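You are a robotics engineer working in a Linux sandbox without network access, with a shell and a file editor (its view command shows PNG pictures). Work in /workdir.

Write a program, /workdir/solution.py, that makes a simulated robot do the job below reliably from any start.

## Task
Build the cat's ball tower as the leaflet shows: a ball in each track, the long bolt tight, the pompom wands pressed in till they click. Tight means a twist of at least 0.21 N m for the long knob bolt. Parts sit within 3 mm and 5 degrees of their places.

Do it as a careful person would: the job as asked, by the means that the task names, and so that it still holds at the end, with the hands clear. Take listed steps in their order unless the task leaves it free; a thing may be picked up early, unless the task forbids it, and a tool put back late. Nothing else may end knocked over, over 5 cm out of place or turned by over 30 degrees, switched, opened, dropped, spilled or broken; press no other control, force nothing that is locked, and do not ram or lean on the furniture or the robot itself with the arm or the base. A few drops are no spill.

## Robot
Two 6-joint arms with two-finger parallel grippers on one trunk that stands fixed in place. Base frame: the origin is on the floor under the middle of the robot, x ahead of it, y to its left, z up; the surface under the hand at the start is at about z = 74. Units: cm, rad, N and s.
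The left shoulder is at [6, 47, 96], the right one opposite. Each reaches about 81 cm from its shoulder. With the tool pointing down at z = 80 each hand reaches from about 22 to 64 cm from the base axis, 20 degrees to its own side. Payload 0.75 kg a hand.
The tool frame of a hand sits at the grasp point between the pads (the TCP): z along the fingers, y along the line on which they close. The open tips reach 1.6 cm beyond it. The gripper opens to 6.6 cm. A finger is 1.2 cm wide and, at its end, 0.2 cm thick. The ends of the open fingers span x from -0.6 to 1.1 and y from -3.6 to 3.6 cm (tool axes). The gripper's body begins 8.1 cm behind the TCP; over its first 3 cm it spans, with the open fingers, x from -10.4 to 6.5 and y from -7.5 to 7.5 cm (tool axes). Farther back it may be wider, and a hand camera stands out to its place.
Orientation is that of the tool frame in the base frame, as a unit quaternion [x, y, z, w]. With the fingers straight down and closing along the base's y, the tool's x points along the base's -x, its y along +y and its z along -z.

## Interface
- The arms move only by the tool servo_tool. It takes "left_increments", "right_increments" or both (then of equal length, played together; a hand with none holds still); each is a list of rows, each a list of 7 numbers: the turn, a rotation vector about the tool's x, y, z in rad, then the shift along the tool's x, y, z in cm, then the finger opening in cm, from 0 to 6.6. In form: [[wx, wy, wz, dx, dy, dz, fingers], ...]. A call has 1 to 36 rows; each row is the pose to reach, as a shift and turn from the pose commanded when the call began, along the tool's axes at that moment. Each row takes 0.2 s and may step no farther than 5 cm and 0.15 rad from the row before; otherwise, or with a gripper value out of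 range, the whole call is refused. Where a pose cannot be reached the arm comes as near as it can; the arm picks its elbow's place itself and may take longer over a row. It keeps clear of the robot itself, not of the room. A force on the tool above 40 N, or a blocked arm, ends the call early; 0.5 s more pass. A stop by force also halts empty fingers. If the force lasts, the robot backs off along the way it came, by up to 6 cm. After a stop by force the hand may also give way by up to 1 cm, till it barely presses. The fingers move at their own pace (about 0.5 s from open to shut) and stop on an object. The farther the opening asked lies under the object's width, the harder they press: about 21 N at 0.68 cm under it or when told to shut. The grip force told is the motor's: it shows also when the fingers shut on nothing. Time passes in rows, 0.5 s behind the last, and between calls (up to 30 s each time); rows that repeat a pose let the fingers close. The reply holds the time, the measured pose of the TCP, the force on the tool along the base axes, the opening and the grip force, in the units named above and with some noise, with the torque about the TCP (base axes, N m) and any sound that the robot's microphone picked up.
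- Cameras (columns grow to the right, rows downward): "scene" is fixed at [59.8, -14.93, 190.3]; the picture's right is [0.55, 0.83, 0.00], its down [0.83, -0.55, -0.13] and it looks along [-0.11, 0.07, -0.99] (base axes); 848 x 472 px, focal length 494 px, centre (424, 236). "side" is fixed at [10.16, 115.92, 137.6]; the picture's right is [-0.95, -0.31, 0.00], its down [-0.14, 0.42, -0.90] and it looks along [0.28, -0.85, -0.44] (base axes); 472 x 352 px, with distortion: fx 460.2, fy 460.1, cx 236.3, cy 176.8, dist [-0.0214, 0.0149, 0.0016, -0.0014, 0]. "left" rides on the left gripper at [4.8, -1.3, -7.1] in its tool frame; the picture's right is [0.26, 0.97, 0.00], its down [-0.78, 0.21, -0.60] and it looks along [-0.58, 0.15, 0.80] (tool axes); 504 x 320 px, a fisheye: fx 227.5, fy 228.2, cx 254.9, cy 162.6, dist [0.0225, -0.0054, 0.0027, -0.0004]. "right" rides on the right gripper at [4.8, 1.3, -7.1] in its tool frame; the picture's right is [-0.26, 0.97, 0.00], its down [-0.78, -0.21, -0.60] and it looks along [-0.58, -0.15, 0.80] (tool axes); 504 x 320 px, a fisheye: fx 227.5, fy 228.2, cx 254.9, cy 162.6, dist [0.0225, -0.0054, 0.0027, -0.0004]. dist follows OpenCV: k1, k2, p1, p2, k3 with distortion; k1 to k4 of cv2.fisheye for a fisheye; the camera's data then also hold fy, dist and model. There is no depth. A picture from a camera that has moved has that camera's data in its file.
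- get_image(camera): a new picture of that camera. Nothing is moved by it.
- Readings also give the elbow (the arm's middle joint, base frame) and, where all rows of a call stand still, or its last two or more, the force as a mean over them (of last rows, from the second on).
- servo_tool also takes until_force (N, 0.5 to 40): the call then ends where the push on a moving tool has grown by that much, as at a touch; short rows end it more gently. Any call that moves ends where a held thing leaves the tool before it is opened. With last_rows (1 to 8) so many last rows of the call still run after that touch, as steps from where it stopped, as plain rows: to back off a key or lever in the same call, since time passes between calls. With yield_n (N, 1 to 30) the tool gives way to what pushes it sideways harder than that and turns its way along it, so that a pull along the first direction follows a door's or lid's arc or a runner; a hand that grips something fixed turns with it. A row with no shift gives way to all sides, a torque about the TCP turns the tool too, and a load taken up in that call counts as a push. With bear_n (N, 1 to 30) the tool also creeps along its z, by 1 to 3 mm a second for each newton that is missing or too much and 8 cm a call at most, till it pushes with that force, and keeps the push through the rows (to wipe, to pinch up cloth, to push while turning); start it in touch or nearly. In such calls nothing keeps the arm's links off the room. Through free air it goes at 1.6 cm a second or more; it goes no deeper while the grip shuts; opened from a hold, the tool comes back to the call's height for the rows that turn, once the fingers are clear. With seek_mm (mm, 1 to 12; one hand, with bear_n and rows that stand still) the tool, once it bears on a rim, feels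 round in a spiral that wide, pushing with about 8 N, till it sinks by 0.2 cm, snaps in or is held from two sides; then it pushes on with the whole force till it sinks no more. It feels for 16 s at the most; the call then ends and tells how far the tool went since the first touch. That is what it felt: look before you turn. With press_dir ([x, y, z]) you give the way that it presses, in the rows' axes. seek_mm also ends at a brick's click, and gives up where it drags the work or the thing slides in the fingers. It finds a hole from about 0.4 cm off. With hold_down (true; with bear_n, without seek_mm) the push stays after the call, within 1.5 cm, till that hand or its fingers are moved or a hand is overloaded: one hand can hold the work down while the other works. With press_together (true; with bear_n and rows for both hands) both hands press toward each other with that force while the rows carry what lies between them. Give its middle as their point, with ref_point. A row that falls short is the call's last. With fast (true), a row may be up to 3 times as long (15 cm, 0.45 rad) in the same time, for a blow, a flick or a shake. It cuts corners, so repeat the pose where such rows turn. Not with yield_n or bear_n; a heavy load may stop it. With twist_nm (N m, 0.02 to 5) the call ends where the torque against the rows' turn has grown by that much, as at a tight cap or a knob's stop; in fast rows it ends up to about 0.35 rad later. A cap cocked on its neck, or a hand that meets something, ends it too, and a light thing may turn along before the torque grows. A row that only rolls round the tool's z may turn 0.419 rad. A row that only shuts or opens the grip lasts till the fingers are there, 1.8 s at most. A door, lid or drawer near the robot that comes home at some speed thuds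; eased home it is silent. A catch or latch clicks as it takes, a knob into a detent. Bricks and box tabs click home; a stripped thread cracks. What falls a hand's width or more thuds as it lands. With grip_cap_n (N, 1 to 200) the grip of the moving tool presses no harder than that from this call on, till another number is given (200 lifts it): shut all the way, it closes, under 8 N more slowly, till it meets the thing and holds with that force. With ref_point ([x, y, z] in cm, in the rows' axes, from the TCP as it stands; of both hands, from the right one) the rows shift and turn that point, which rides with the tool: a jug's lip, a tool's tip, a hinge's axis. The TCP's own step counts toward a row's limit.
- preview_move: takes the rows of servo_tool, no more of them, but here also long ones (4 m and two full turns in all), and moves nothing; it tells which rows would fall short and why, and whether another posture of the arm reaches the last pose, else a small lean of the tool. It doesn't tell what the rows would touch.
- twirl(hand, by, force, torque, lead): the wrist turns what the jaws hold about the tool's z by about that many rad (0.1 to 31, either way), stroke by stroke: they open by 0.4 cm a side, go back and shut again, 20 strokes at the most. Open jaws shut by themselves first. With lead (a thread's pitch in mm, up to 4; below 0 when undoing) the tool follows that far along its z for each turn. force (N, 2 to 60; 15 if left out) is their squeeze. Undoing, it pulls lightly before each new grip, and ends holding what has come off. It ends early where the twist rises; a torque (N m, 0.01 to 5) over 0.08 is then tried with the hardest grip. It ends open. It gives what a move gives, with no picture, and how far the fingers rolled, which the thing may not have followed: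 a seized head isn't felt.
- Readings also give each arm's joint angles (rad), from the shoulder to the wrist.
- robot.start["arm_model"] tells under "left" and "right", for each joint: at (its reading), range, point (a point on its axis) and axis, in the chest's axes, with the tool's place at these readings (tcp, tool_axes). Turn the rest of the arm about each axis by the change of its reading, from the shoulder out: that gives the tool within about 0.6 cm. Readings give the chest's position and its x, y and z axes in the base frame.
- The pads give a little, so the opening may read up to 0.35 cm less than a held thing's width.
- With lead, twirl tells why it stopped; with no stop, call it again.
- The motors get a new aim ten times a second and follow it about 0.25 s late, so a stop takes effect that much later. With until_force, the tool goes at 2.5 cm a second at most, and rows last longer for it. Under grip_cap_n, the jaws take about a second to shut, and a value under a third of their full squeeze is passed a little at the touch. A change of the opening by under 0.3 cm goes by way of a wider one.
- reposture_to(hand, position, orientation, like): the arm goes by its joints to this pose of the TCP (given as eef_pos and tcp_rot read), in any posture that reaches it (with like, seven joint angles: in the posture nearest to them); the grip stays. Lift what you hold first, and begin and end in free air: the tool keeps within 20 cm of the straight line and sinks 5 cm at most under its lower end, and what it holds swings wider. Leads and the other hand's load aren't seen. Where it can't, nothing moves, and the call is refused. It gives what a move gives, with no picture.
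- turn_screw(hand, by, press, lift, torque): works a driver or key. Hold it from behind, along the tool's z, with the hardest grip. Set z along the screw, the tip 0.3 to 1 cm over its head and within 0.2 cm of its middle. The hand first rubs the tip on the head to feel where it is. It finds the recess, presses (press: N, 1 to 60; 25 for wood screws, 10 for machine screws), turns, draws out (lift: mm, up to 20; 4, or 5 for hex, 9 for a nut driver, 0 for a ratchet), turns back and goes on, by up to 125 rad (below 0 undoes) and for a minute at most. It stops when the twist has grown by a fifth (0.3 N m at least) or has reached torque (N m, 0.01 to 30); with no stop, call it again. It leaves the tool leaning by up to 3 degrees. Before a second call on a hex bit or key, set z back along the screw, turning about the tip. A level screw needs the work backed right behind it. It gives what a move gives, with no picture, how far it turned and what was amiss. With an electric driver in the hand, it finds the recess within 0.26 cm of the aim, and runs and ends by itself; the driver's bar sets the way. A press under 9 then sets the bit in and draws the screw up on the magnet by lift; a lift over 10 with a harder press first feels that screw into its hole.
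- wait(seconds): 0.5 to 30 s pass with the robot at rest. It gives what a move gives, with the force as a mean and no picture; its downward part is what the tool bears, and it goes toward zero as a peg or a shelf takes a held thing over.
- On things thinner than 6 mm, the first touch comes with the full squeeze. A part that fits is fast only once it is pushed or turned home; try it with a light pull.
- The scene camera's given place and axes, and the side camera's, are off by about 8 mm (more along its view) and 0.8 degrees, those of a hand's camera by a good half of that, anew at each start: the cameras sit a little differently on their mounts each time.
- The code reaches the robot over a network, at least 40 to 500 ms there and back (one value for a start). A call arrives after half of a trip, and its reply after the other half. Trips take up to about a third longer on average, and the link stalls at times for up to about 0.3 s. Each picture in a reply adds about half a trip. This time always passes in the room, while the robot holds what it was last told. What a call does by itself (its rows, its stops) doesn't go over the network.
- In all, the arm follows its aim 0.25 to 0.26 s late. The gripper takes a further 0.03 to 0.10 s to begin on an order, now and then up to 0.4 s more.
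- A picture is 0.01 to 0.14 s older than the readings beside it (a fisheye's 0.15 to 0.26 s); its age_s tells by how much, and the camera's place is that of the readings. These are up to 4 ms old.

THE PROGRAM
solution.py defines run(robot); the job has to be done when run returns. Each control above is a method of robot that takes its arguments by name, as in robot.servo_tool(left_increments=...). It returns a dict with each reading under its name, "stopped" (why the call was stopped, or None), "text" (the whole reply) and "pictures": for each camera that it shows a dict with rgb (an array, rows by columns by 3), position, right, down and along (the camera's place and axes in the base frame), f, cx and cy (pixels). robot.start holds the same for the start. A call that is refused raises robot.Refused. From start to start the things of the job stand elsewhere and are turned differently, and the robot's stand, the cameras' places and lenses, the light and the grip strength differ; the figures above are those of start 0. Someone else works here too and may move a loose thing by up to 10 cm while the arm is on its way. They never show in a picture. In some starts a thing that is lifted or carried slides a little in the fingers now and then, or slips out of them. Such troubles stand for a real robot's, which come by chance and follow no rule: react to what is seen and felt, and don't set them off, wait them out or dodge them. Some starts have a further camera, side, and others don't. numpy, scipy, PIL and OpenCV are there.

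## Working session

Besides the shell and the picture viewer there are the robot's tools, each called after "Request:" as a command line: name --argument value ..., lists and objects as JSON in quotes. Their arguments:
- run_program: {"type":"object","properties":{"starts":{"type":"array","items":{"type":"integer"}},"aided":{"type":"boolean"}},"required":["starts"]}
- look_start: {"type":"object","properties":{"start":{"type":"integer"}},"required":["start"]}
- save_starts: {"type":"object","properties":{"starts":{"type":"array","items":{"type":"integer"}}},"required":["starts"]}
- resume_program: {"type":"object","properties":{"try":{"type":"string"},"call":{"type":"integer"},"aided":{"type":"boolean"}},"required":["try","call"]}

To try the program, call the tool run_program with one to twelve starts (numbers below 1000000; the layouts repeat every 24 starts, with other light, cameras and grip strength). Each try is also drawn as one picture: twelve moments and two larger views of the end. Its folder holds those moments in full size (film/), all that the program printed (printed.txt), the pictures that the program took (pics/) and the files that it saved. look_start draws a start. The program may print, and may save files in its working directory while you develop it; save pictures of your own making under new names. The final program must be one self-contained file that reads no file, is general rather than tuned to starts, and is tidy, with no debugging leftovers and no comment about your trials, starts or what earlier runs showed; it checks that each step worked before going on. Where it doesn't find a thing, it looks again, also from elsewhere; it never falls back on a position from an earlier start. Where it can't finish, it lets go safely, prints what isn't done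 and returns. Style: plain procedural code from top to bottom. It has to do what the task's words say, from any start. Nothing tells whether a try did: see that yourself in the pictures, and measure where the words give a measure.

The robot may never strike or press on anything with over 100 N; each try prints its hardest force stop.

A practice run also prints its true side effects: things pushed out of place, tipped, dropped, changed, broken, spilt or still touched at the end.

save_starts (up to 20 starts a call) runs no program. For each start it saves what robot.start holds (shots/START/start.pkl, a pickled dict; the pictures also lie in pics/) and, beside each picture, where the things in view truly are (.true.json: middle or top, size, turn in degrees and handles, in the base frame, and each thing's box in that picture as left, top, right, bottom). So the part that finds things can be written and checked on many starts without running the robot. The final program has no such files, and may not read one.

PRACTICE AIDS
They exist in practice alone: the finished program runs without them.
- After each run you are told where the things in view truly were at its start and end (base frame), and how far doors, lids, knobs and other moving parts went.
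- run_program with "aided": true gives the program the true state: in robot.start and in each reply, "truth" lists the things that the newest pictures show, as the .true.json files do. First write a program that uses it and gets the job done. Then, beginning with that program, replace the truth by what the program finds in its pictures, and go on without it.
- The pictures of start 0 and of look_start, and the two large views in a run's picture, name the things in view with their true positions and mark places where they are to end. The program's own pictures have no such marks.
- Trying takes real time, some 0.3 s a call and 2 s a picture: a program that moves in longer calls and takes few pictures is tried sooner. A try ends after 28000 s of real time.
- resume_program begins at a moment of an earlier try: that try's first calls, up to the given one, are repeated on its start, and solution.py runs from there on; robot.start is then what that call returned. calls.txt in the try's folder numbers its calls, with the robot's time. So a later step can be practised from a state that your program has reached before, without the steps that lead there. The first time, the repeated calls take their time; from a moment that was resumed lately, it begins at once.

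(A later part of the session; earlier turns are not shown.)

View /workdir/v/a.png

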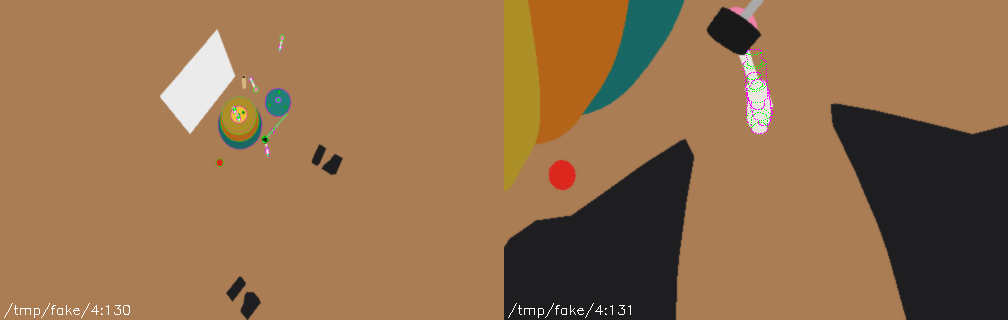

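Request:
run_program --starts '[49,51,52,53,56,57,60,61,64,66,69,70]' --aided true

```text
start 49: the program ran to its end; ended at 1867 s after 1178 calls; force stops 0; side effects: none; picture: runs/015_start49/film.png
truly, at the start (base frame, cm): ball tower base middle [52.5, -1.0, 75.4], turned -90.0 degrees; wide ball track middle [55.8, 31.8, 75.9], turned 0.0 degrees; narrow ball track middle [56.4, -36.5, 75.9], turned -94.0 degrees; tower roof middle [40.8, -22.9, 76.7], turned -94.0 degrees; tower post middle [32.1, 23.6, 76.4], turned -24.0 degrees; tower post middle [52.6, 47.4, 76.4], turned 177.0 degrees; tower post middle [34.6, 16.6, 77.3], turned -135.0 degrees; tower post middle [36.5, 22.8, 77.3], turned 147.0 degrees; tower post middle [33.0, -10.4, 76.4], turned 60.0 degrees; tower post middle [41.5, 19.2, 77.3], turned 13.0 degrees; tower post middle [55.3, 18.9, 77.3], turned -23.0 degrees; tower post middle [30.6, 35.3, 76.4], turned 23.0 degrees; tower post middle [32.4, 8.2, 76.4], turned 89.0 degrees; cat ball middle [63.5, 17.3, 76.9], turned 90.0 degrees; cat ball middle [44.2, 14.6, 76.7], turned -179.0 degrees; cat ball middle [35.0, 3.4, 75.8], turned 158.0 degrees
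truly, at the end (base frame, cm): ball tower base middle [52.3, -1.0, 75.4], turned -90.0 degrees; wide ball track middle [52.4, -1.0, 80.8], turned -90.0 degrees; narrow ball track middle [52.4, -1.0, 85.8], turned -92.0 degrees; tower roof middle [52.4, -1.0, 91.6], turned 26.0 degrees; tower post middle [51.1, -3.0, 88.3], turned 82.0 degrees; tower post middle [54.8, -1.1, 83.3], turned 44.0 degrees; tower post middle [51.2, 1.1, 83.3], turned -91.0 degrees; tower post middle [51.3, 1.1, 88.3], turned -115.0 degrees; tower post middle [54.8, -1.0, 78.3], turned 97.0 degrees; tower post middle [51.1, -3.1, 83.3], turned 47.0 degrees; tower post middle [51.2, -3.1, 78.3], turned 4.0 degrees; tower post middle [54.8, -1.1, 88.3], turned 101.0 degrees; tower post middle [51.2, 1.1, 78.3], turned 137.0 degrees; cat ball middle [47.5, 7.0, 77.1], turned 58.0 degrees; cat ball middle [55.2, 6.2, 82.1], turned 68.0 degrees; cat ball middle [49.3, -6.2, 87.1], turned 154.0 degrees
The tower is built.
19 9

start 51: the program ran to its end; ended at 1194 s after 702 calls; force stops 0; side effects: none; picture: runs/015_start51/film.png
truly, at the start (base frame, cm): ball tower base middle [52.5, -21.0, 75.4], turned -90.0 degrees; wide ball track middle [56.5, 12.8, 75.9], turned -90.0 degrees; narrow ball track middle [57.5, -61.5, 75.9], turned 91.0 degrees; tower roof middle [41.5, -43.8, 76.7], turned -90.0 degrees; tower post middle [40.6, 30.5, 76.4], turned -175.0 degrees; tower post middle [39.9, 14.8, 77.3], turned -17.0 degrees; tower post middle [30.8, 9.8, 76.4], turned -100.0 degrees; tower post middle [36.8, -11.3, 76.4], turned 134.0 degrees; tower post middle [33.8, 3.3, 75.7], turned -78.0 degrees; tower post middle [46.2, 25.6, 76.4], turned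 -73.0 degrees; tower post middle [35.8, 29.6, 76.4], turned 129.0 degrees; tower post middle [32.4, -7.4, 76.4], turned 61.0 degrees; tower post middle [37.0, -18.5, 76.4], turned 167.0 degrees; cat ball middle [66.9, -4.4, 76.7], turned 154.0 degrees; cat ball middle [50.3, -4.7, 76.7], turned 164.0 degrees; cat ball middle [38.0, -1.9, 76.7], turned -70.0 degrees
truly, at the end (base frame, cm): ball tower base middle [52.5, -21.0, 75.4], turned -90.0 degrees; wide ball track middle [52.5, -21.0, 80.8], turned -89.0 degrees; narrow ball track middle [52.4, -20.9, 85.8], turned 151.0 degrees; tower roof middle [41.5, -43.8, 76.7], turned -90.0 degrees; tower post middle [51.2, -18.9, 88.3], turned -155.0 degrees; tower post middle [51.2, -23.0, 88.3], turned -127.0 degrees; tower post middle [54.8, -20.8, 88.3], turned 130.0 degrees; cat ball middle [69.1, 2.9, 75.8], turned 112.0 degrees; cat ball middle [47.8, -28.9, 77.1], turned 146.0 degrees; cat ball middle [48.9, -27.6, 82.1], turned -66.0 degrees; long knob bolt middle [65.8, -37.0, 75.4], turned 176.0 degrees; pompom wand middle [36.9, -28.4, 78.8], turned -117.0 degrees; pompom wand middle [31.2, -44.6, 78.8], turned 14.0 degrees; pompom wand middle [57.5, -48.0, 79.7], turned -38.0 degrees
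Not done, as no ball is to be seen. Still to be fitted: 1 x roof, 1 x ball, 3 x wand, 1 x bolt.
13 10

start 52: the program ran to its end; ended at 1712 s after 1105 calls; force stops 0; side effects: none; picture: runs/015_start52/film.png
truly, at the start (base frame, cm): ball tower base middle [46.3, -26.7, 75.4], turned -88.0 degrees; wide ball track middle [51.5, 7.8, 75.9], turned -90.0 degrees; narrow ball track middle [53.0, -61.3, 75.9], turned -90.0 degrees; tower roof middle [36.5, -48.8, 76.7], turned -90.0 degrees; tower post middle [29.0, 25.8, 76.4], turned -11.0 degrees; tower post middle [26.1, -13.9, 76.4], turned 144.0 degrees; tower post middle [26.6, -5.7, 76.4], turned 50.0 degrees; tower post middle [25.6, -0.4, 76.4], turned -86.0 degrees; tower post middle [61.3, -15.3, 76.4], turned 91.0 degrees; tower post middle [33.4, 14.2, 77.3], turned -38.0 degrees; tower post middle [30.0, -20.6, 76.4], turned -32.0 degrees; tower post middle [37.7, 24.4, 76.4], turned -162.0 degrees; tower post middle [26.0, -24.2, 76.4], turned 137.0 degrees; cat ball middle [40.9, -11.1, 76.7], turned -93.0 degrees; cat ball middle [40.1, 3.5, 76.7], turned 143.0 degrees; cat ball middle [42.8, -5.0, 76.7], turned 9.0 degrees
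truly, at the end (base frame, cm): ball tower base middle [46.2, -26.8, 75.4], turned -88.0 degrees; wide ball track middle [46.2, -26.8, 80.8], turned -89.0 degrees; narrow ball track middle [46.2, -26.9, 85.8], turned 30.0 degrees; tower roof middle [46.2, -26.8, 91.6], turned -90.0 degrees; tower post middle [45.0, -24.7, 88.3], turned 11.0 degrees; tower post middle [44.9, -24.8, 83.3], turned 25.0 degrees; tower post middle [45.1, -28.9, 78.3], turned 10.0 degrees; tower post middle [48.6, -26.8, 83.3], turned -168.0 degrees; tower post middle [48.6, -26.7, 78.3], turned 152.0 degrees; tower post middle [48.6, -26.8, 88.3], turned -48.0 degrees; tower post middle [45.0, -24.8, 78.3], turned -152.0 degrees; tower post middle [45.0, -28.9, 88.3], turned -125.0 degrees; tower post middle [45.0, -28.9, 83.3], turned 86.0 degrees; cat ball middle [51.7, -19.4, 77.1], turned -122.0 degrees; cat ball middle [42.7, -33.8, 82.1], turned 126.0 degrees; cat ball middle [45.1, -32.9, 87.1], turned -59.0 degrees
The tower is built.
19 1

start 53: the program ran to its end; ended at 1510 s after 991 calls; force stops 0; side effects: none; picture: runs/015_start53/film.png
truly, at the start (base frame, cm): ball tower base middle [50.0, -11.0, 75.4], turned 88.0 degrees; wide ball track middle [51.5, 22.8, 75.9], turned -90.0 degrees; narrow ball track middle [52.5, -54.1, 75.9], turned -102.0 degrees; tower roof middle [36.5, -33.8, 76.7], turned -90.0 degrees; tower post middle [48.8, 7.3, 77.3], turned 122.0 degrees; tower post middle [35.8, 32.3, 77.3], turned -102.0 degrees; tower post middle [32.5, 44.5, 76.4], turned 125.0 degrees; tower post middle [27.3, 38.5, 76.4], turned 163.0 degrees; tower post middle [35.9, 18.6, 77.3], turned 176.0 degrees; tower post middle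 [29.8, -2.3, 76.4], turned 81.0 degrees; tower post middle [38.1, 6.5, 77.3], turned 40.0 degrees; tower post middle [30.6, -10.6, 76.4], turned -177.0 degrees; tower post middle [27.8, 14.3, 76.4], turned 93.0 degrees; cat ball middle [61.1, 6.6, 76.7], turned 13.0 degrees; cat ball middle [27.1, -17.6, 75.8], turned -93.0 degrees; cat ball middle [33.9, -20.5, 75.8], turned 125.0 degrees
truly, at the end (base frame, cm): ball tower base middle [49.7, -11.3, 75.4], turned 87.0 degrees; wide ball track middle [49.8, -11.2, 80.8], turned -153.0 degrees; narrow ball track middle [49.8, -11.2, 85.8], turned -154.0 degrees; tower roof middle [49.8, -11.2, 91.6], turned -155.0 degrees; tower post middle [51.1, -9.2, 78.3], turned 71.0 degrees; tower post middle [51.2, -9.2, 88.3], turned 149.0 degrees; tower post middle [47.4, -11.0, 88.3], turned 15.0 degrees; tower post middle [50.8, -13.4, 88.3], turned -100.0 degrees; tower post middle [47.4, -11.0, 83.3], turned -111.0 degrees; tower post middle [51.1, -9.2, 83.3], turned 16.0 degrees; tower post middle [50.8, -13.4, 78.3], turned 27.0 degrees; tower post middle [47.3, -11.1, 78.3], turned 101.0 degrees; tower post middle [50.8, -13.3, 83.3], turned 50.0 degrees; cat ball middle [45.7, -2.9, 77.1], turned -4.0 degrees; cat ball middle [45.7, -17.4, 82.1], turned -166.0 degrees; cat ball middle [46.2, -16.1, 87.1], turned 91.0 degrees
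The tower is built.
19 1

start 56: the program ran to its end; ended at 1694 s after 1002 calls; force stops 0; side effects: none; picture: runs/015_start56/film.png
truly, at the start (base frame, cm): ball tower base middle [52.5, -11.0, 75.4], turned -90.0 degrees; wide ball track middle [57.4, 22.2, 75.9], turned -91.0 degrees; narrow ball track middle [58.9, -53.2, 75.9], turned 6.0 degrees; tower roof middle [41.5, -33.8, 76.7], turned -90.0 degrees; tower post middle [34.7, 41.6, 76.4], turned -104.0 degrees; tower post middle [43.8, 37.3, 74.8], turned -11.0 degrees; tower post middle [34.5, -8.9, 76.4], turned 14.0 degrees; tower post middle [39.3, 5.5, 77.3], turned 55.0 degrees; tower post middle [32.6, 37.4, 76.4], turned -1.0 degrees; tower post middle [30.8, 19.6, 76.4], turned 39.0 degrees; tower post middle [34.3, 0.0, 74.8], turned -169.0 degrees; tower post middle [39.9, 19.1, 77.3], turned -148.0 degrees; tower post middle [37.8, -2.4, 76.4], turned 100.0 degrees; cat ball middle [64.3, 6.6, 76.9], turned 89.0 degrees; cat ball middle [37.2, -14.8, 75.8], turned -85.0 degrees; cat ball middle [42.5, 12.5, 76.7], turned -151.0 degrees
truly, at the end (base frame, cm): ball tower base middle [52.4, -11.1, 75.4], turned -90.0 degrees; wide ball track middle [52.5, -11.1, 80.8], turned 148.0 degrees; narrow ball track middle [52.5, -11.1, 85.8], turned 25.0 degrees; tower roof middle [52.5, -11.0, 91.5], turned -97.0 degrees; tower post middle [51.1, -13.0, 88.3], turned -101.0 degrees; tower post middle [54.9, -11.3, 88.2], turned 155.0 degrees; tower post middle [51.2, -13.1, 78.3], turned -23.0 degrees; tower post middle [54.8, -11.2, 78.3], turned 35.0 degrees; tower post middle [51.5, -8.9, 88.3], turned -151.0 degrees; tower post middle [51.4, -8.9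, 83.3], turned 109.0 degrees; tower post middle [51.2, -13.1, 83.3], turned -119.0 degrees; tower post middle [54.9, -11.2, 83.3], turned -125.0 degrees; tower post middle [51.3, -9.0, 78.3], turned 90.0 degrees; cat ball middle [47.7, -3.0, 77.1], turned 65.0 degrees; cat ball middle [49.4, -15.9, 87.1], turned -83.0 degrees; cat ball middle [49.6, -3.7, 82.1], turned -165.0 degrees
The tower is built.
19 2

start 57: the program ran to its end; ended at 1881 s after 1070 calls; force stops 0; side effects: tower toy0 on the floor; tower toy1 on the floor; picture: runs/015_start57/film.png
truly, at the start (base frame, cm): ball tower base middle [52.5, -21.0, 75.4], turned -90.0 degrees; wide ball track middle [56.5, 12.8, 75.9], turned -90.0 degrees; narrow ball track middle [58.0, -56.3, 75.9], turned -90.0 degrees; tower roof middle [41.5, -43.8, 76.7], turned -90.0 degrees; tower post middle [57.5, -1.8, 77.3], turned -157.0 degrees; tower post middle [40.2, 5.7, 77.3], turned -32.0 degrees; tower post middle [33.8, -1.4, 77.3], turned 179.0 degrees; tower post middle [59.2, -8.8, 74.8], turned 31.0 degrees; tower post middle [31.0, 11.4, 76.4], turned 43.0 degrees; tower post middle [32.5, 18.7, 76.4], turned -121.0 degrees; tower post middle [38.2, 9.8, 77.3], turned 106.0 degrees; tower post middle [38.7, 27.5, 76.4], turned -84.0 degrees; tower post middle [39.7, 0.0, 77.3], turned -58.0 degrees; cat ball middle [33.4, -10.4, 75.8], turned 33.0 degrees; cat ball middle [52.3, -1.0, 76.7], turned 134.0 degrees; cat ball middle [45.8, -4.6, 76.7], turned -13.0 degrees
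truly, at the end (base frame, cm): ball tower base middle [52.2, -21.3, 75.4], turned -89.0 degrees; wide ball track middle [52.2, -21.4, 80.8], turned -91.0 degrees; narrow ball track middle [52.1, -21.4, 85.8], turned -92.0 degrees; tower roof middle [52.1, -21.3, 91.6], turned -92.0 degrees; tower post middle [50.9, -23.4, 88.3], turned -52.0 degrees; cat ball middle [55.3, -16.5, 87.1], turned 34.0 degrees; cat ball middle [47.7, -29.4, 77.1], turned 147.0 degrees; cat ball middle [48.3, -28.0, 82.1], turned 29.0 degrees; long knob bolt middle [52.2, -21.3, 85.2], turned 137.0 degrees; pompom wand middle [40.6, -49.5, 1.0], turned -113.0 degrees; pompom wand middle [39.0, -82.1, 1.1], turned 111.0 degrees; pompom wand middle [54.7, -17.1, 95.9], turned -105.0 degrees
Not done, as no wand is to be seen. Still to be fitted: 2 x wand.
17 10

start 60: the program ran to its end; ended at 1149 s after 558 calls; force stops 0; side effects: none; picture: runs/015_start60/film.png
truly, at the start (base frame, cm): ball tower base middle [52.5, -11.0, 75.4], turned -90.0 degrees; wide ball track middle [56.5, 22.8, 75.9], turned -90.0 degrees; narrow ball track middle [58.0, -46.3, 75.9], turned -90.0 degrees; tower roof middle [41.5, -33.8, 76.7], turned -90.0 degrees; tower post middle [30.5, 19.1, 76.4], turned 89.0 degrees; tower post middle [32.8, 6.4, 76.4], turned -167.0 degrees; tower post middle [42.5, 38.9, 76.4], turned -21.0 degrees; tower post middle [32.5, 24.0, 76.4], turned -92.0 degrees; tower post middle [36.3, -8.5, 76.4], turned -36.0 degrees; tower post middle [32.2, 10.3, 76.4], turned 44.0 degrees; tower post middle [38.0, -2.3, 76.4], turned 4.0 degrees; tower post middle [33.6, 37.3, 76.4], turned 68.0 degrees; tower post middle [38.4, 22.7,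 77.3], turned -4.0 degrees; cat ball middle [66.1, 6.6, 76.7], turned 43.0 degrees; cat ball middle [47.0, 4.7, 76.7], turned -50.0 degrees; cat ball middle [42.1, 11.3, 76.7], turned 58.0 degrees
truly, at the end (base frame, cm): ball tower base middle [52.5, -11.0, 75.4], turned -90.0 degrees; wide ball track middle [52.5, -11.0, 80.8], turned 149.0 degrees; narrow ball track middle [52.4, -11.0, 85.8], turned -91.0 degrees; tower roof middle [41.5, -33.8, 76.7], turned -90.0 degrees; tower post middle [51.2, -8.9, 88.3], turned -5.0 degrees; tower post middle [54.8, -11.0, 83.3], turned 33.0 degrees; tower post middle [51.1, -13.0, 88.3], turned 163.0 degrees; tower post middle [54.8, -11.0, 88.3], turned 123.0 degrees; cat ball middle [70.3, 1.4, 75.8], turned -128.0 degrees; cat ball middle [48.0, -3.0, 77.1], turned -61.0 degrees; cat ball middle [48.8, -4.3, 82.1], turned 37.0 degrees; long knob bolt middle [67.5, -32.0, 75.2], turned -166.0 degrees; pompom wand middle [35.9, -61.4, 78.8], turned -11.0 degrees; pompom wand middle [34.4, -16.1, 78.8], turned 131.0 degrees; pompom wand middle [31.7, -54.7, 78.8], turned 81.0 degrees
Not done, as the left hand cannot get at the ball. Still to be fitted: 1 x roof, 1 x ball, 3 x wand, 1 x bolt.
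13 10

start 61: the program ran to its end; ended at 1102 s after 635 calls; force stops 0; side effects: none; picture: runs/015_start61/film.png
truly, at the start (base frame, cm): ball tower base middle [46.7, -26.2, 75.4], turned -93.0 degrees; wide ball track middle [51.5, 7.8, 75.9], turned -90.0 degrees; narrow ball track middle [53.0, -61.3, 75.9], turned -90.0 degrees; tower roof middle [36.5, -48.8, 76.7], turned -90.0 degrees; tower post middle [27.2, 1.2, 76.4], turned -119.0 degrees; tower post middle [27.8, -20.8, 76.4], turned 27.0 degrees; tower post middle [38.6, -3.0, 77.3], turned -164.0 degrees; tower post middle [37.6, 25.5, 76.4], turned -143.0 degrees; tower post middle [38.6, 15.0, 75.7], turned 153.0 degrees; tower post middle [30.2, 19.9, 76.4], turned 120.0 degrees; tower post middle [27.6, -16.4, 76.4], turned 93.0 degrees; tower post middle [29.0, 24.5, 76.4], turned 51.0 degrees; tower post middle [31.8, -21.6, 76.4], turned -17.0 degrees; cat ball middle [60.5, -9.8, 76.7], turned 93.0 degrees; cat ball middle [45.5, -6.1, 76.7], turned 10.0 degrees; cat ball middle [37.0, -9.1, 76.7], turned 158.0 degrees
truly, at the end (base frame, cm): ball tower base middle [46.7, -26.2, 75.4], turned -93.0 degrees; wide ball track middle [47.6, -28.1, 81.5], turned -96.0 degrees; narrow ball track middle [49.5, -31.6, 85.3], turned -99.0 degrees; tower roof middle [54.0, -62.6, 76.7], turned -100.0 degrees; tower post middle [50.8, -29.6, 82.8], turned -20.0 degrees; tower post middle [37.6, 25.5, 76.4], turned -143.0 degrees; tower post middle [49.4, -32.1, 88.6], turned -21.0 degrees; tower post middle [47.2, -31.6, 82.7], turned 32.0 degrees; tower post middle [47.5, -27.8, 84.8], turned -12.0 degrees; tower post middle [52.7, -33.1, 86.0], turned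 19.0 degrees; tower post middle [45.6, -24.1, 78.3], turned -169.0 degrees; cat ball middle [51.7, -18.5, 77.1], turned 140.0 degrees; cat ball middle [46.9, -35.6, 78.9], turned 97.0 degrees; cat ball middle [52.6, -36.0, 81.6], turned -78.0 degrees; long knob bolt middle [63.8, -11.2, 75.0], turned -3.0 degrees; pompom wand middle [48.0, -48.7, 79.7], turned 83.0 degrees
Not done, as the tower is not where it was. Still to be fitted: 1 x roof, 3 x wand, 1 x bolt.
Clearing the hands: a part slipped out of the fingers
14 10

start 64: the program ran to its end; ended at 1028 s after 628 calls; force stops 0; side effects: none; picture: runs/015_start64/film.png
truly, at the start (base frame, cm): ball tower base middle [57.5, -16.0, 75.4], turned -90.0 degrees; wide ball track middle [61.5, 17.8, 75.9], turned -90.0 degrees; narrow ball track middle [63.0, -51.3, 75.9], turned -90.0 degrees; tower roof middle [46.5, -38.8, 76.7], turned -90.0 degrees; tower post middle [35.7, 18.3, 76.4], turned 146.0 degrees; tower post middle [37.4, 9.2, 76.4], turned 6.0 degrees; tower post middle [40.4, 1.6, 77.3], turned -71.0 degrees; tower post middle [38.6, -22.3, 76.4], turned 44.0 degrees; tower post middle [46.2, 32.8, 76.4], turned -109.0 degrees; tower post middle [40.2, -3.4, 76.4], turned 118.0 degrees; tower post middle [40.0, -9.8, 76.4], turned -50.0 degrees; tower post middle [42.9, -22.6, 76.4], turned 65.0 degrees; tower post middle [42.4, 32.1, 76.4], turned -62.0 degrees; cat ball middle [57.6, 2.2, 76.7], turned 4.0 degrees; cat ball middle [54.0, 26.9, 76.7], turned 82.0 degrees; cat ball middle [46.6, 2.6, 76.7], turned 176.0 degrees
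truly, at the end (base frame, cm): ball tower base middle [57.5, -16.0, 75.4], turned -90.0 degrees; wide ball track middle [57.5, -15.9, 80.8], turned 150.0 degrees; narrow ball track middle [57.4, -15.9, 85.8], turned 31.0 degrees; tower roof middle [58.9, -15.9, 91.2], turned 35.0 degrees; tower post middle [56.2, -13.9, 78.3], turned -39.0 degrees; tower post middle [59.9, -16.0, 78.3], turned -128.0 degrees; tower post middle [38.6, -22.3, 76.4], turned 44.0 degrees; tower post middle [56.8, -18.0, 88.4], turned 129.0 degrees; tower post middle [56.3, -18.1, 78.3], turned 91.0 degrees; tower post middle [59.8, -15.9, 83.3], turned -104.0 degrees; tower post middle [56.2, -13.9, 83.3], turned -1.0 degrees; tower post middle [56.7, -13.9, 88.4], turned 97.0 degrees; cat ball middle [52.7, -7.8, 77.1], turned -18.0 degrees; cat ball middle [50.7, -19.9, 82.1], turned -30.0 degrees; cat ball middle [51.1, -15.5, 87.1], turned 99.0 degrees; long knob bolt middle [73.1, -35.8, 75.0], turned -172.0 degrees
Not done, as the roof is not where it was seen. Still to be fitted: 1 x roof, 3 x wand, 1 x bolt.
14 10

start 66: the program ran to its end; ended at 1827 s after 924 calls; force stops 0; side effects: none; picture: runs/015_start66/film.png
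truly, at the start (base frame, cm): ball tower base middle [52.5, -26.0, 75.4], turned -90.0 degrees; wide ball track middle [56.5, 7.8, 75.9], turned -90.0 degrees; narrow ball track middle [58.0, -61.3, 75.9], turned -90.0 degrees; tower roof middle [36.6, -49.8, 76.7], turned 83.0 degrees; tower post middle [37.3, 2.4, 77.3], turned -76.0 degrees; tower post middle [30.9, -10.9, 76.4], turned 131.0 degrees; tower post middle [30.9, -2.3, 76.4], turned -16.0 degrees; tower post middle [34.3, 24.0, 76.4], turned -26.0 degrees; tower post middle [41.8, 13.7, 77.3], turned 135.0 degrees; tower post middle [42.9, 27.4, 76.4], turned -152.0 degrees; tower post middle [33.8, -18.3, 76.4], turned 163.0 degrees; tower post middle [30.8, 9.2, 76.4], turned 134.0 degrees; tower post middle [34.7, -14.3, 76.4], turned 31.0 degrees; cat ball middle [67.1, -8.2, 76.7], turned -83.0 degrees; cat ball middle [56.0, -7.7, 76.9], turned 90.0 degrees; cat ball middle [33.6, -23.9, 75.8], turned -81.0 degrees
truly, at the end (base frame, cm): ball tower base middle [52.3, -26.2, 75.4], turned -91.0 degrees; wide ball track middle [52.3, -26.1, 80.8], turned -92.0 degrees; narrow ball track middle [52.3, -26.1, 85.8], turned -93.0 degrees; tower roof middle [52.3, -26.2, 91.6], turned 145.0 degrees; tower post middle [51.0, -28.2, 83.3], turned 56.0 degrees; tower post middle [51.2, -24.0, 83.3], turned -109.0 degrees; tower post middle [51.3, -24.0, 88.3], turned -125.0 degrees; tower post middle [54.7, -26.3, 88.3], turned 121.0 degrees; tower post middle [50.9, -28.1, 88.3], turned 1.0 degrees; tower post middle [51.1, -28.2, 78.3], turned 120.0 degrees; tower post middle [54.7, -26.3, 83.3], turned -63.0 degrees; cat ball middle [43.1, -26.1, 77.1], turned -112.0 degrees; cat ball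 middle [44.6, -25.8, 82.1], turned 66.0 degrees; cat ball middle [45.8, -25.7, 87.0], turned -134.0 degrees; long knob bolt middle [52.3, -26.2, 85.2], turned 99.0 degrees; pompom wand middle [47.3, -25.8, 95.9], turned 64.0 degrees
The tower is built.
19 1

start 69: the program ran to its end; ended at 1250 s after 718 calls; force stops 0; side effects: none; picture: runs/015_start69/film.png
truly, at the start (base frame, cm): ball tower base middle [52.5, -16.0, 75.4], turned -90.0 degrees; wide ball track middle [54.2, 16.1, 75.9], turned 0.0 degrees; narrow ball track middle [58.0, -51.3, 75.9], turned -90.0 degrees; tower roof middle [41.5, -38.8, 76.7], turned -90.0 degrees; tower post middle [43.0, 38.1, 76.4], turned -9.0 degrees; tower post middle [42.0, 34.0, 76.4], turned 34.0 degrees; tower post middle [44.5, 32.3, 74.8], turned 31.0 degrees; tower post middle [40.7, 5.7, 77.3], turned -9.0 degrees; tower post middle [37.6, 33.9, 76.4], turned -60.0 degrees; tower post middle [31.1, 4.4, 74.8], turned 155.0 degrees; tower post middle [69.3, 8.6, 76.4], turned -112.0 degrees; tower post middle [32.1, 32.9, 76.4], turned 126.0 degrees; tower post middle [34.7, -7.9, 76.4], turned -157.0 degrees; cat ball middle [62.4, -0.8, 76.7], turned -8.0 degrees; cat ball middle [56.0, 2.3, 76.9], turned 90.0 degrees; cat ball middle [31.8, 22.0, 75.8], turned -91.0 degrees
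truly, at the end (base frame, cm): ball tower base middle [52.5, -16.0, 75.4], turned -90.0 degrees; wide ball track middle [52.5, -16.0, 80.8], turned -91.0 degrees; narrow ball track middle [52.5, -16.0, 85.8], turned -90.0 degrees; tower roof middle [41.5, -38.8, 76.7], turned -90.0 degrees; tower post middle [43.0, 38.1, 76.4], turned -9.0 degrees; tower post middle [54.9, -16.0, 88.3], turned -123.0 degrees; tower post middle [51.3, -13.9, 88.3], turned 42.0 degrees; cat ball middle [48.0, -24.0, 77.1], turned 12.0 degrees; cat ball middle [48.7, -9.6, 82.1], turned 60.0 degrees; cat ball middle [31.8, 22.0, 75.8], turned -91.0 degrees; long knob bolt middle [62.2, -25.3, 75.4], turned 134.0 degrees; pompom wand middle [38.7, -69.3, 78.8], turned 79.0 degrees; pompom wand middle [31.2, -40.2, 78.8], turned 126.0 degrees; pompom wand middle [57.8, -63.7, 78.8], turned -132.0 degrees
Not done, as the left hand cannot get at the post. Still to be fitted: 1 x roof, 1 x ball, 3 x wand, 1 x bolt, 1 x post.
12 10

start 70: the program ran to its end; ended at 958 s after 561 calls; force stops 0; side effects: none; picture: runs/015_start70/film.png
truly, at the start (base frame, cm): ball tower base middle [52.5, -21.0, 75.4], turned -90.0 degrees; wide ball track middle [56.5, 12.8, 75.9], turned -90.0 degrees; narrow ball track middle [56.9, -56.1, 75.9], turned -92.0 degrees; tower roof middle [40.7, -42.9, 76.7], turned -92.0 degrees; tower post middle [35.4, -4.4, 77.3], turned 87.0 degrees; tower post middle [30.6, 0.4, 76.4], turned 150.0 degrees; tower post middle [38.0, -9.6, 76.4], turned -143.0 degrees; tower post middle [32.3, 6.9, 76.4], turned -126.0 degrees; tower post middle [34.4, -13.6, 76.4], turned 54.0 degrees; tower post middle [42.0, 0.5, 77.3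], turned 2.0 degrees; tower post middle [30.4, 19.1, 76.4], turned 169.0 degrees; tower post middle [44.3, 18.3, 75.7], turned 148.0 degrees; tower post middle [46.1, 26.5, 74.8], turned -132.0 degrees; cat ball middle [66.2, -5.0, 76.7], turned 17.0 degrees; cat ball middle [36.6, -25.2, 75.8], turned -164.0 degrees; cat ball middle [39.6, -3.8, 76.7], turned -84.0 degrees
truly, at the end (base frame, cm): ball tower base middle [52.5, -21.0, 75.4], turned -90.0 degrees; wide ball track middle [52.5, -21.0, 80.8], turned 152.0 degrees; narrow ball track middle [52.4, -20.9, 85.8], turned -88.0 degrees; tower roof middle [40.7, -42.9, 76.7], turned -92.0 degrees; tower post middle [54.9, -20.9, 83.3], turned 112.0 degrees; tower post middle [51.2, -19.0, 83.3], turned -21.0 degrees; tower post middle [54.9, -20.8, 88.3], turned -164.0 degrees; tower post middle [51.2, -18.9, 88.3], turned 149.0 degrees; tower post middle [51.3, -23.1, 88.3], turned 10.0 degrees; cat ball middle [69.8, 1.6, 75.8], turned 140.0 degrees; cat ball middle [47.9, -29.1, 77.1], turned -10.0 degrees; cat ball middle [55.7, -14.2, 82.1], turned -66.0 degrees; long knob bolt middle [39.3, -53.0, 75.9], turned 48.0 degrees; pompom wand middle [34.2, -71.9, 78.8], turned -13.0 degrees; pompom wand middle [33.8, -30.9, 78.8], turned 109.0 degrees; pompom wand middle [59.4, -44.0, 79.7], turned -13.0 degrees
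Not done, as the ball is not where it was seen. Still to be fitted: 1 x roof, 1 x ball, 3 x wand, 1 x bolt.
13 10
```

```bash
cd /workdir && wc -l src/*.py solution.py && grep TROUBLE runs/015_start*/log.txt | cut -c1-220
```

```text
   137 src/a_head.py
   308 src/b_arm.py
   421 src/c_vision.py
   123 src/d_find.py
   293 src/e_plan.py
   271 src/f_map.py
   310 src/g_hand.py
   431 src/h_fit.py
   108 src/k_main.py
    60 src/x0.py
    83 src/x1.py
    90 src/x2.py
    75 src/x3.py
    19 src/x4.py
     1 src/x5.py
    42 src/x6.py
    16 src/x7.py
    79 src/y_dev.py
  2482 solution.py
  5349 total
runs/015_start49/log.txt:[524 803s] TROUBLE the left hand cannot get at the bolt 
runs/015_start49/log.txt:[547 835s] TROUBLE the fingers missed the bolt 
runs/015_start49/log.txt:[576 901s] TROUBLE the bolt does not come to sit well in a hand 
runs/015_start49/log.txt:[758 1193s] TROUBLE the bolt does not get tight 
runs/015_start49/log.txt:[907 1460s] TROUBLE the wand does not come to sit well in a hand 
runs/015_start49/log.txt:[944 1513s] TROUBLE the fingers do not get to the wand 
runs/015_start49/log.txt:[987 1581s] TROUBLE the fingers missed the wand 
runs/015_start49/log.txt:[1005 1611s] TROUBLE the wand has gone from under the hand 
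runs/015_start49/log.txt:[1121 1778s] TROUBLE the fingers do not get to the wand 
runs/015_start51/log.txt:[129 227s] TROUBLE the fingers missed the ball 
runs/015_start51/log.txt:[358 580s] TROUBLE the left hand cannot get at the ball 
runs/015_start51/log.txt:[519 866s] TROUBLE the left hand cannot get at the post 
runs/015_start51/log.txt:[578 970s] TROUBLE the left hand cannot get at the ball 
runs/015_start51/log.txt:[583 984s] TROUBLE the ball is not where it was seen 
runs/015_start51/log.txt:[588 998s] TROUBLE the ball is not where it was seen 
runs/015_start51/log.txt:[617 1049s] TROUBLE no ball is to be seen 
runs/015_start51/log.txt:[645 1096s] TROUBLE no ball is to be seen 
runs/015_start51/log.txt:[673 1143s] TROUBLE no ball is to be seen 
runs/015_start51/log.txt:[701 1189s] TROUBLE no ball is to be seen 
runs/015_start52/log.txt:[795 1174s] TROUBLE the bolt does not go into its place 
runs/015_start53/log.txt:[596 919s] TROUBLE the bolt does not come to sit well in a hand 
runs/015_start56/log.txt:[334 544s] TROUBLE the fingers do not get to the post 
runs/015_start56/log.txt:[658 1101s] TROUBLE the bolt does not come to sit well in a hand 
runs/015_start57/log.txt:[43 96s] TROUBLE the fingers do not get to the post 
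runs/015_start57/log.txt:[705 1183s] TROUBLE the roof has gone from under the hand 
runs/015_start57/log.txt:[776 1306s] TROUBLE the bolt does not come to sit well in a hand 
runs/015_start57/log.txt:[1012 1742s] TROUBLE the wand is not where it was seen 
runs/015_start57/log.txt:[1018 1758s] TROUBLE the wand is not where it was seen 
runs/015_start57/log.txt:[1023 1772s] TROUBLE the wand is not where it was seen 
runs/015_start57/log.txt:[1029 1788s] TROUBLE the wand is not where it was seen 
runs/015_start57/log.txt:[1035 1804s] TROUBLE the wand is not where it was seen 
runs/015_start57/log.txt:[1040 1818s] TROUBLE the wand is not where it was seen 
runs/015_start57/log.txt:[1069 1876s] TROUBLE no wand is to be seen 
runs/015_start60/log.txt:[131 249s] TROUBLE the fingers missed the ball 
runs/015_start60/log.txt:[149 298s] TROUBLE the fingers missed the ball 
runs/015_start60/log.txt:[156 329s] TROUBLE the left hand cannot get at the ball 
runs/015_start60/log.txt:[161 356s] TROUBLE the left hand cannot get at the ball 
runs/015_start60/log.txt:[166 382s] TROUBLE the left hand cannot get at the ball 
runs/015_start60/log.txt:[171 408s] TROUBLE the left hand cannot get at the ball 
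runs/015_start60/log.txt:[541 1100s] TROUBLE the ball is not where it was seen 
runs/015_start60/log.txt:[546 1116s] TROUBLE the left hand cannot get at the ball 
runs/015_start60/log.txt:[551 1130s] TROUBLE the ball is not where it was seen 
runs/015_start60/log.txt:[557 1144s] TROUBLE the left hand cannot get at the ball 
runs/015_start61/log.txt:[275 442s] TROUBLE the fingers do not get to the post 
runs/015_start61/log.txt:[501 818s] TROUBLE the left hand cannot get at the post 
runs/015_start61/log.txt:[506 833s] TROUBLE the left hand cannot get at the post 
runs/015_start61/log.txt:[512 847s] TROUBLE the left hand cannot get at the post 
runs/015_start61/log.txt:[518 862s] TROUBLE the post is not where it was seen 
runs/015_start61/log.txt:[524 877s] TROUBLE the left hand cannot get at the post 
runs/015_start61/log.txt:[530 894s] TROUBLE the post is not where it was seen 
runs/015_start61/log.txt:[534 908s] TROUBLE the post is not where it was seen 
runs/015_start61/log.txt:[539 925s] TROUBLE the post is not where it was seen 
runs/015_start61/log.txt:[630 1081s] TROUBLE the tower is not where it was 
runs/015_start64/log.txt:[228 361s] TROUBLE the post is not where it was seen 
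runs/015_start64/log.txt:[577 913s] TROUBLE the roof does not sit in its place 
runs/015_start64/log.txt:[585 933s] TROUBLE the roof is not where it was seen 
runs/015_start64/log.txt:[591 947s] TROUBLE the roof is not where it was seen 
runs/015_start64/log.txt:[597 960s] TROUBLE the roof is not where it was seen 
runs/015_start64/log.txt:[603 973s] TROUBLE the roof is not where it was seen 
runs/015_start64/log.txt:[609 986s] TROUBLE the roof is not where it was seen 
runs/015_start64/log.txt:[615 999s] TROUBLE the roof is not where it was seen 
runs/015_start64/log.txt:[621 1012s] TROUBLE the roof is not where it was seen 
runs/015_start64/log.txt:[627 1024s] TROUBLE the roof is not where it was seen 
runs/015_start66/log.txt:[595 1175s] TROUBLE the bolt is not to be seen over the tower 
runs/015_start69/log.txt:[119 196s] TROUBLE the fingers do not get to the post 
runs/015_start69/log.txt:[675 1120s] TROUBLE the left hand cannot get at the post 
runs/015_start69/log.txt:[681 1135s] TROUBLE the left hand cannot get at the post 
runs/015_start69/log.txt:[687 1151s] TROUBLE the left hand cannot get at the post 
runs/015_start69/log.txt:[693 1167s] TROUBLE the left hand cannot get at the post 
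runs/015_start69/log.txt:[698 1182s] TROUBLE the post is not where it was seen 
runs/015_start69/log.txt:[702 1197s] TROUBLE the post is not where it was seen 
runs/015_start69/log.txt:[707 1213s] TROUBLE the post is not where it was seen 
runs/015_start69/log.txt:[712 1229s] TROUBLE the left hand cannot get at the post 
runs/015_start69/log.txt:[717 1243s] TROUBLE the left hand cannot get at the post 
runs/015_start70/log.txt:[125 206s] TROUBLE the fingers missed the ball 
runs/015_start70/log.txt:[131 229s] TROUBLE the left hand cannot get at the ball 
runs/015_start70/log.txt:[136 250s] TROUBLE the left hand cannot get at the ball 
runs/015_start70/log.txt:[140 270s] TROUBLE the left hand cannot get at the ball 
runs/015_start70/log.txt:[144 289s] TROUBLE the left hand cannot get at the ball 
runs/015_start70/log.txt:[489 821s] TROUBLE the fingers do not get to the post 
runs/015_start70/log.txt:[544 912s] TROUBLE the ball is not where it was seen 
runs/015_start70/log.txt:[549 926s] TROUBLE the left hand cannot get at the ball 
runs/015_start70/log.txt:[555 940s] TROUBLE the ball is not where it was seen 
runs/015_start70/log.txt:[560 954s] TROUBLE the ball is not where it was seen 
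```

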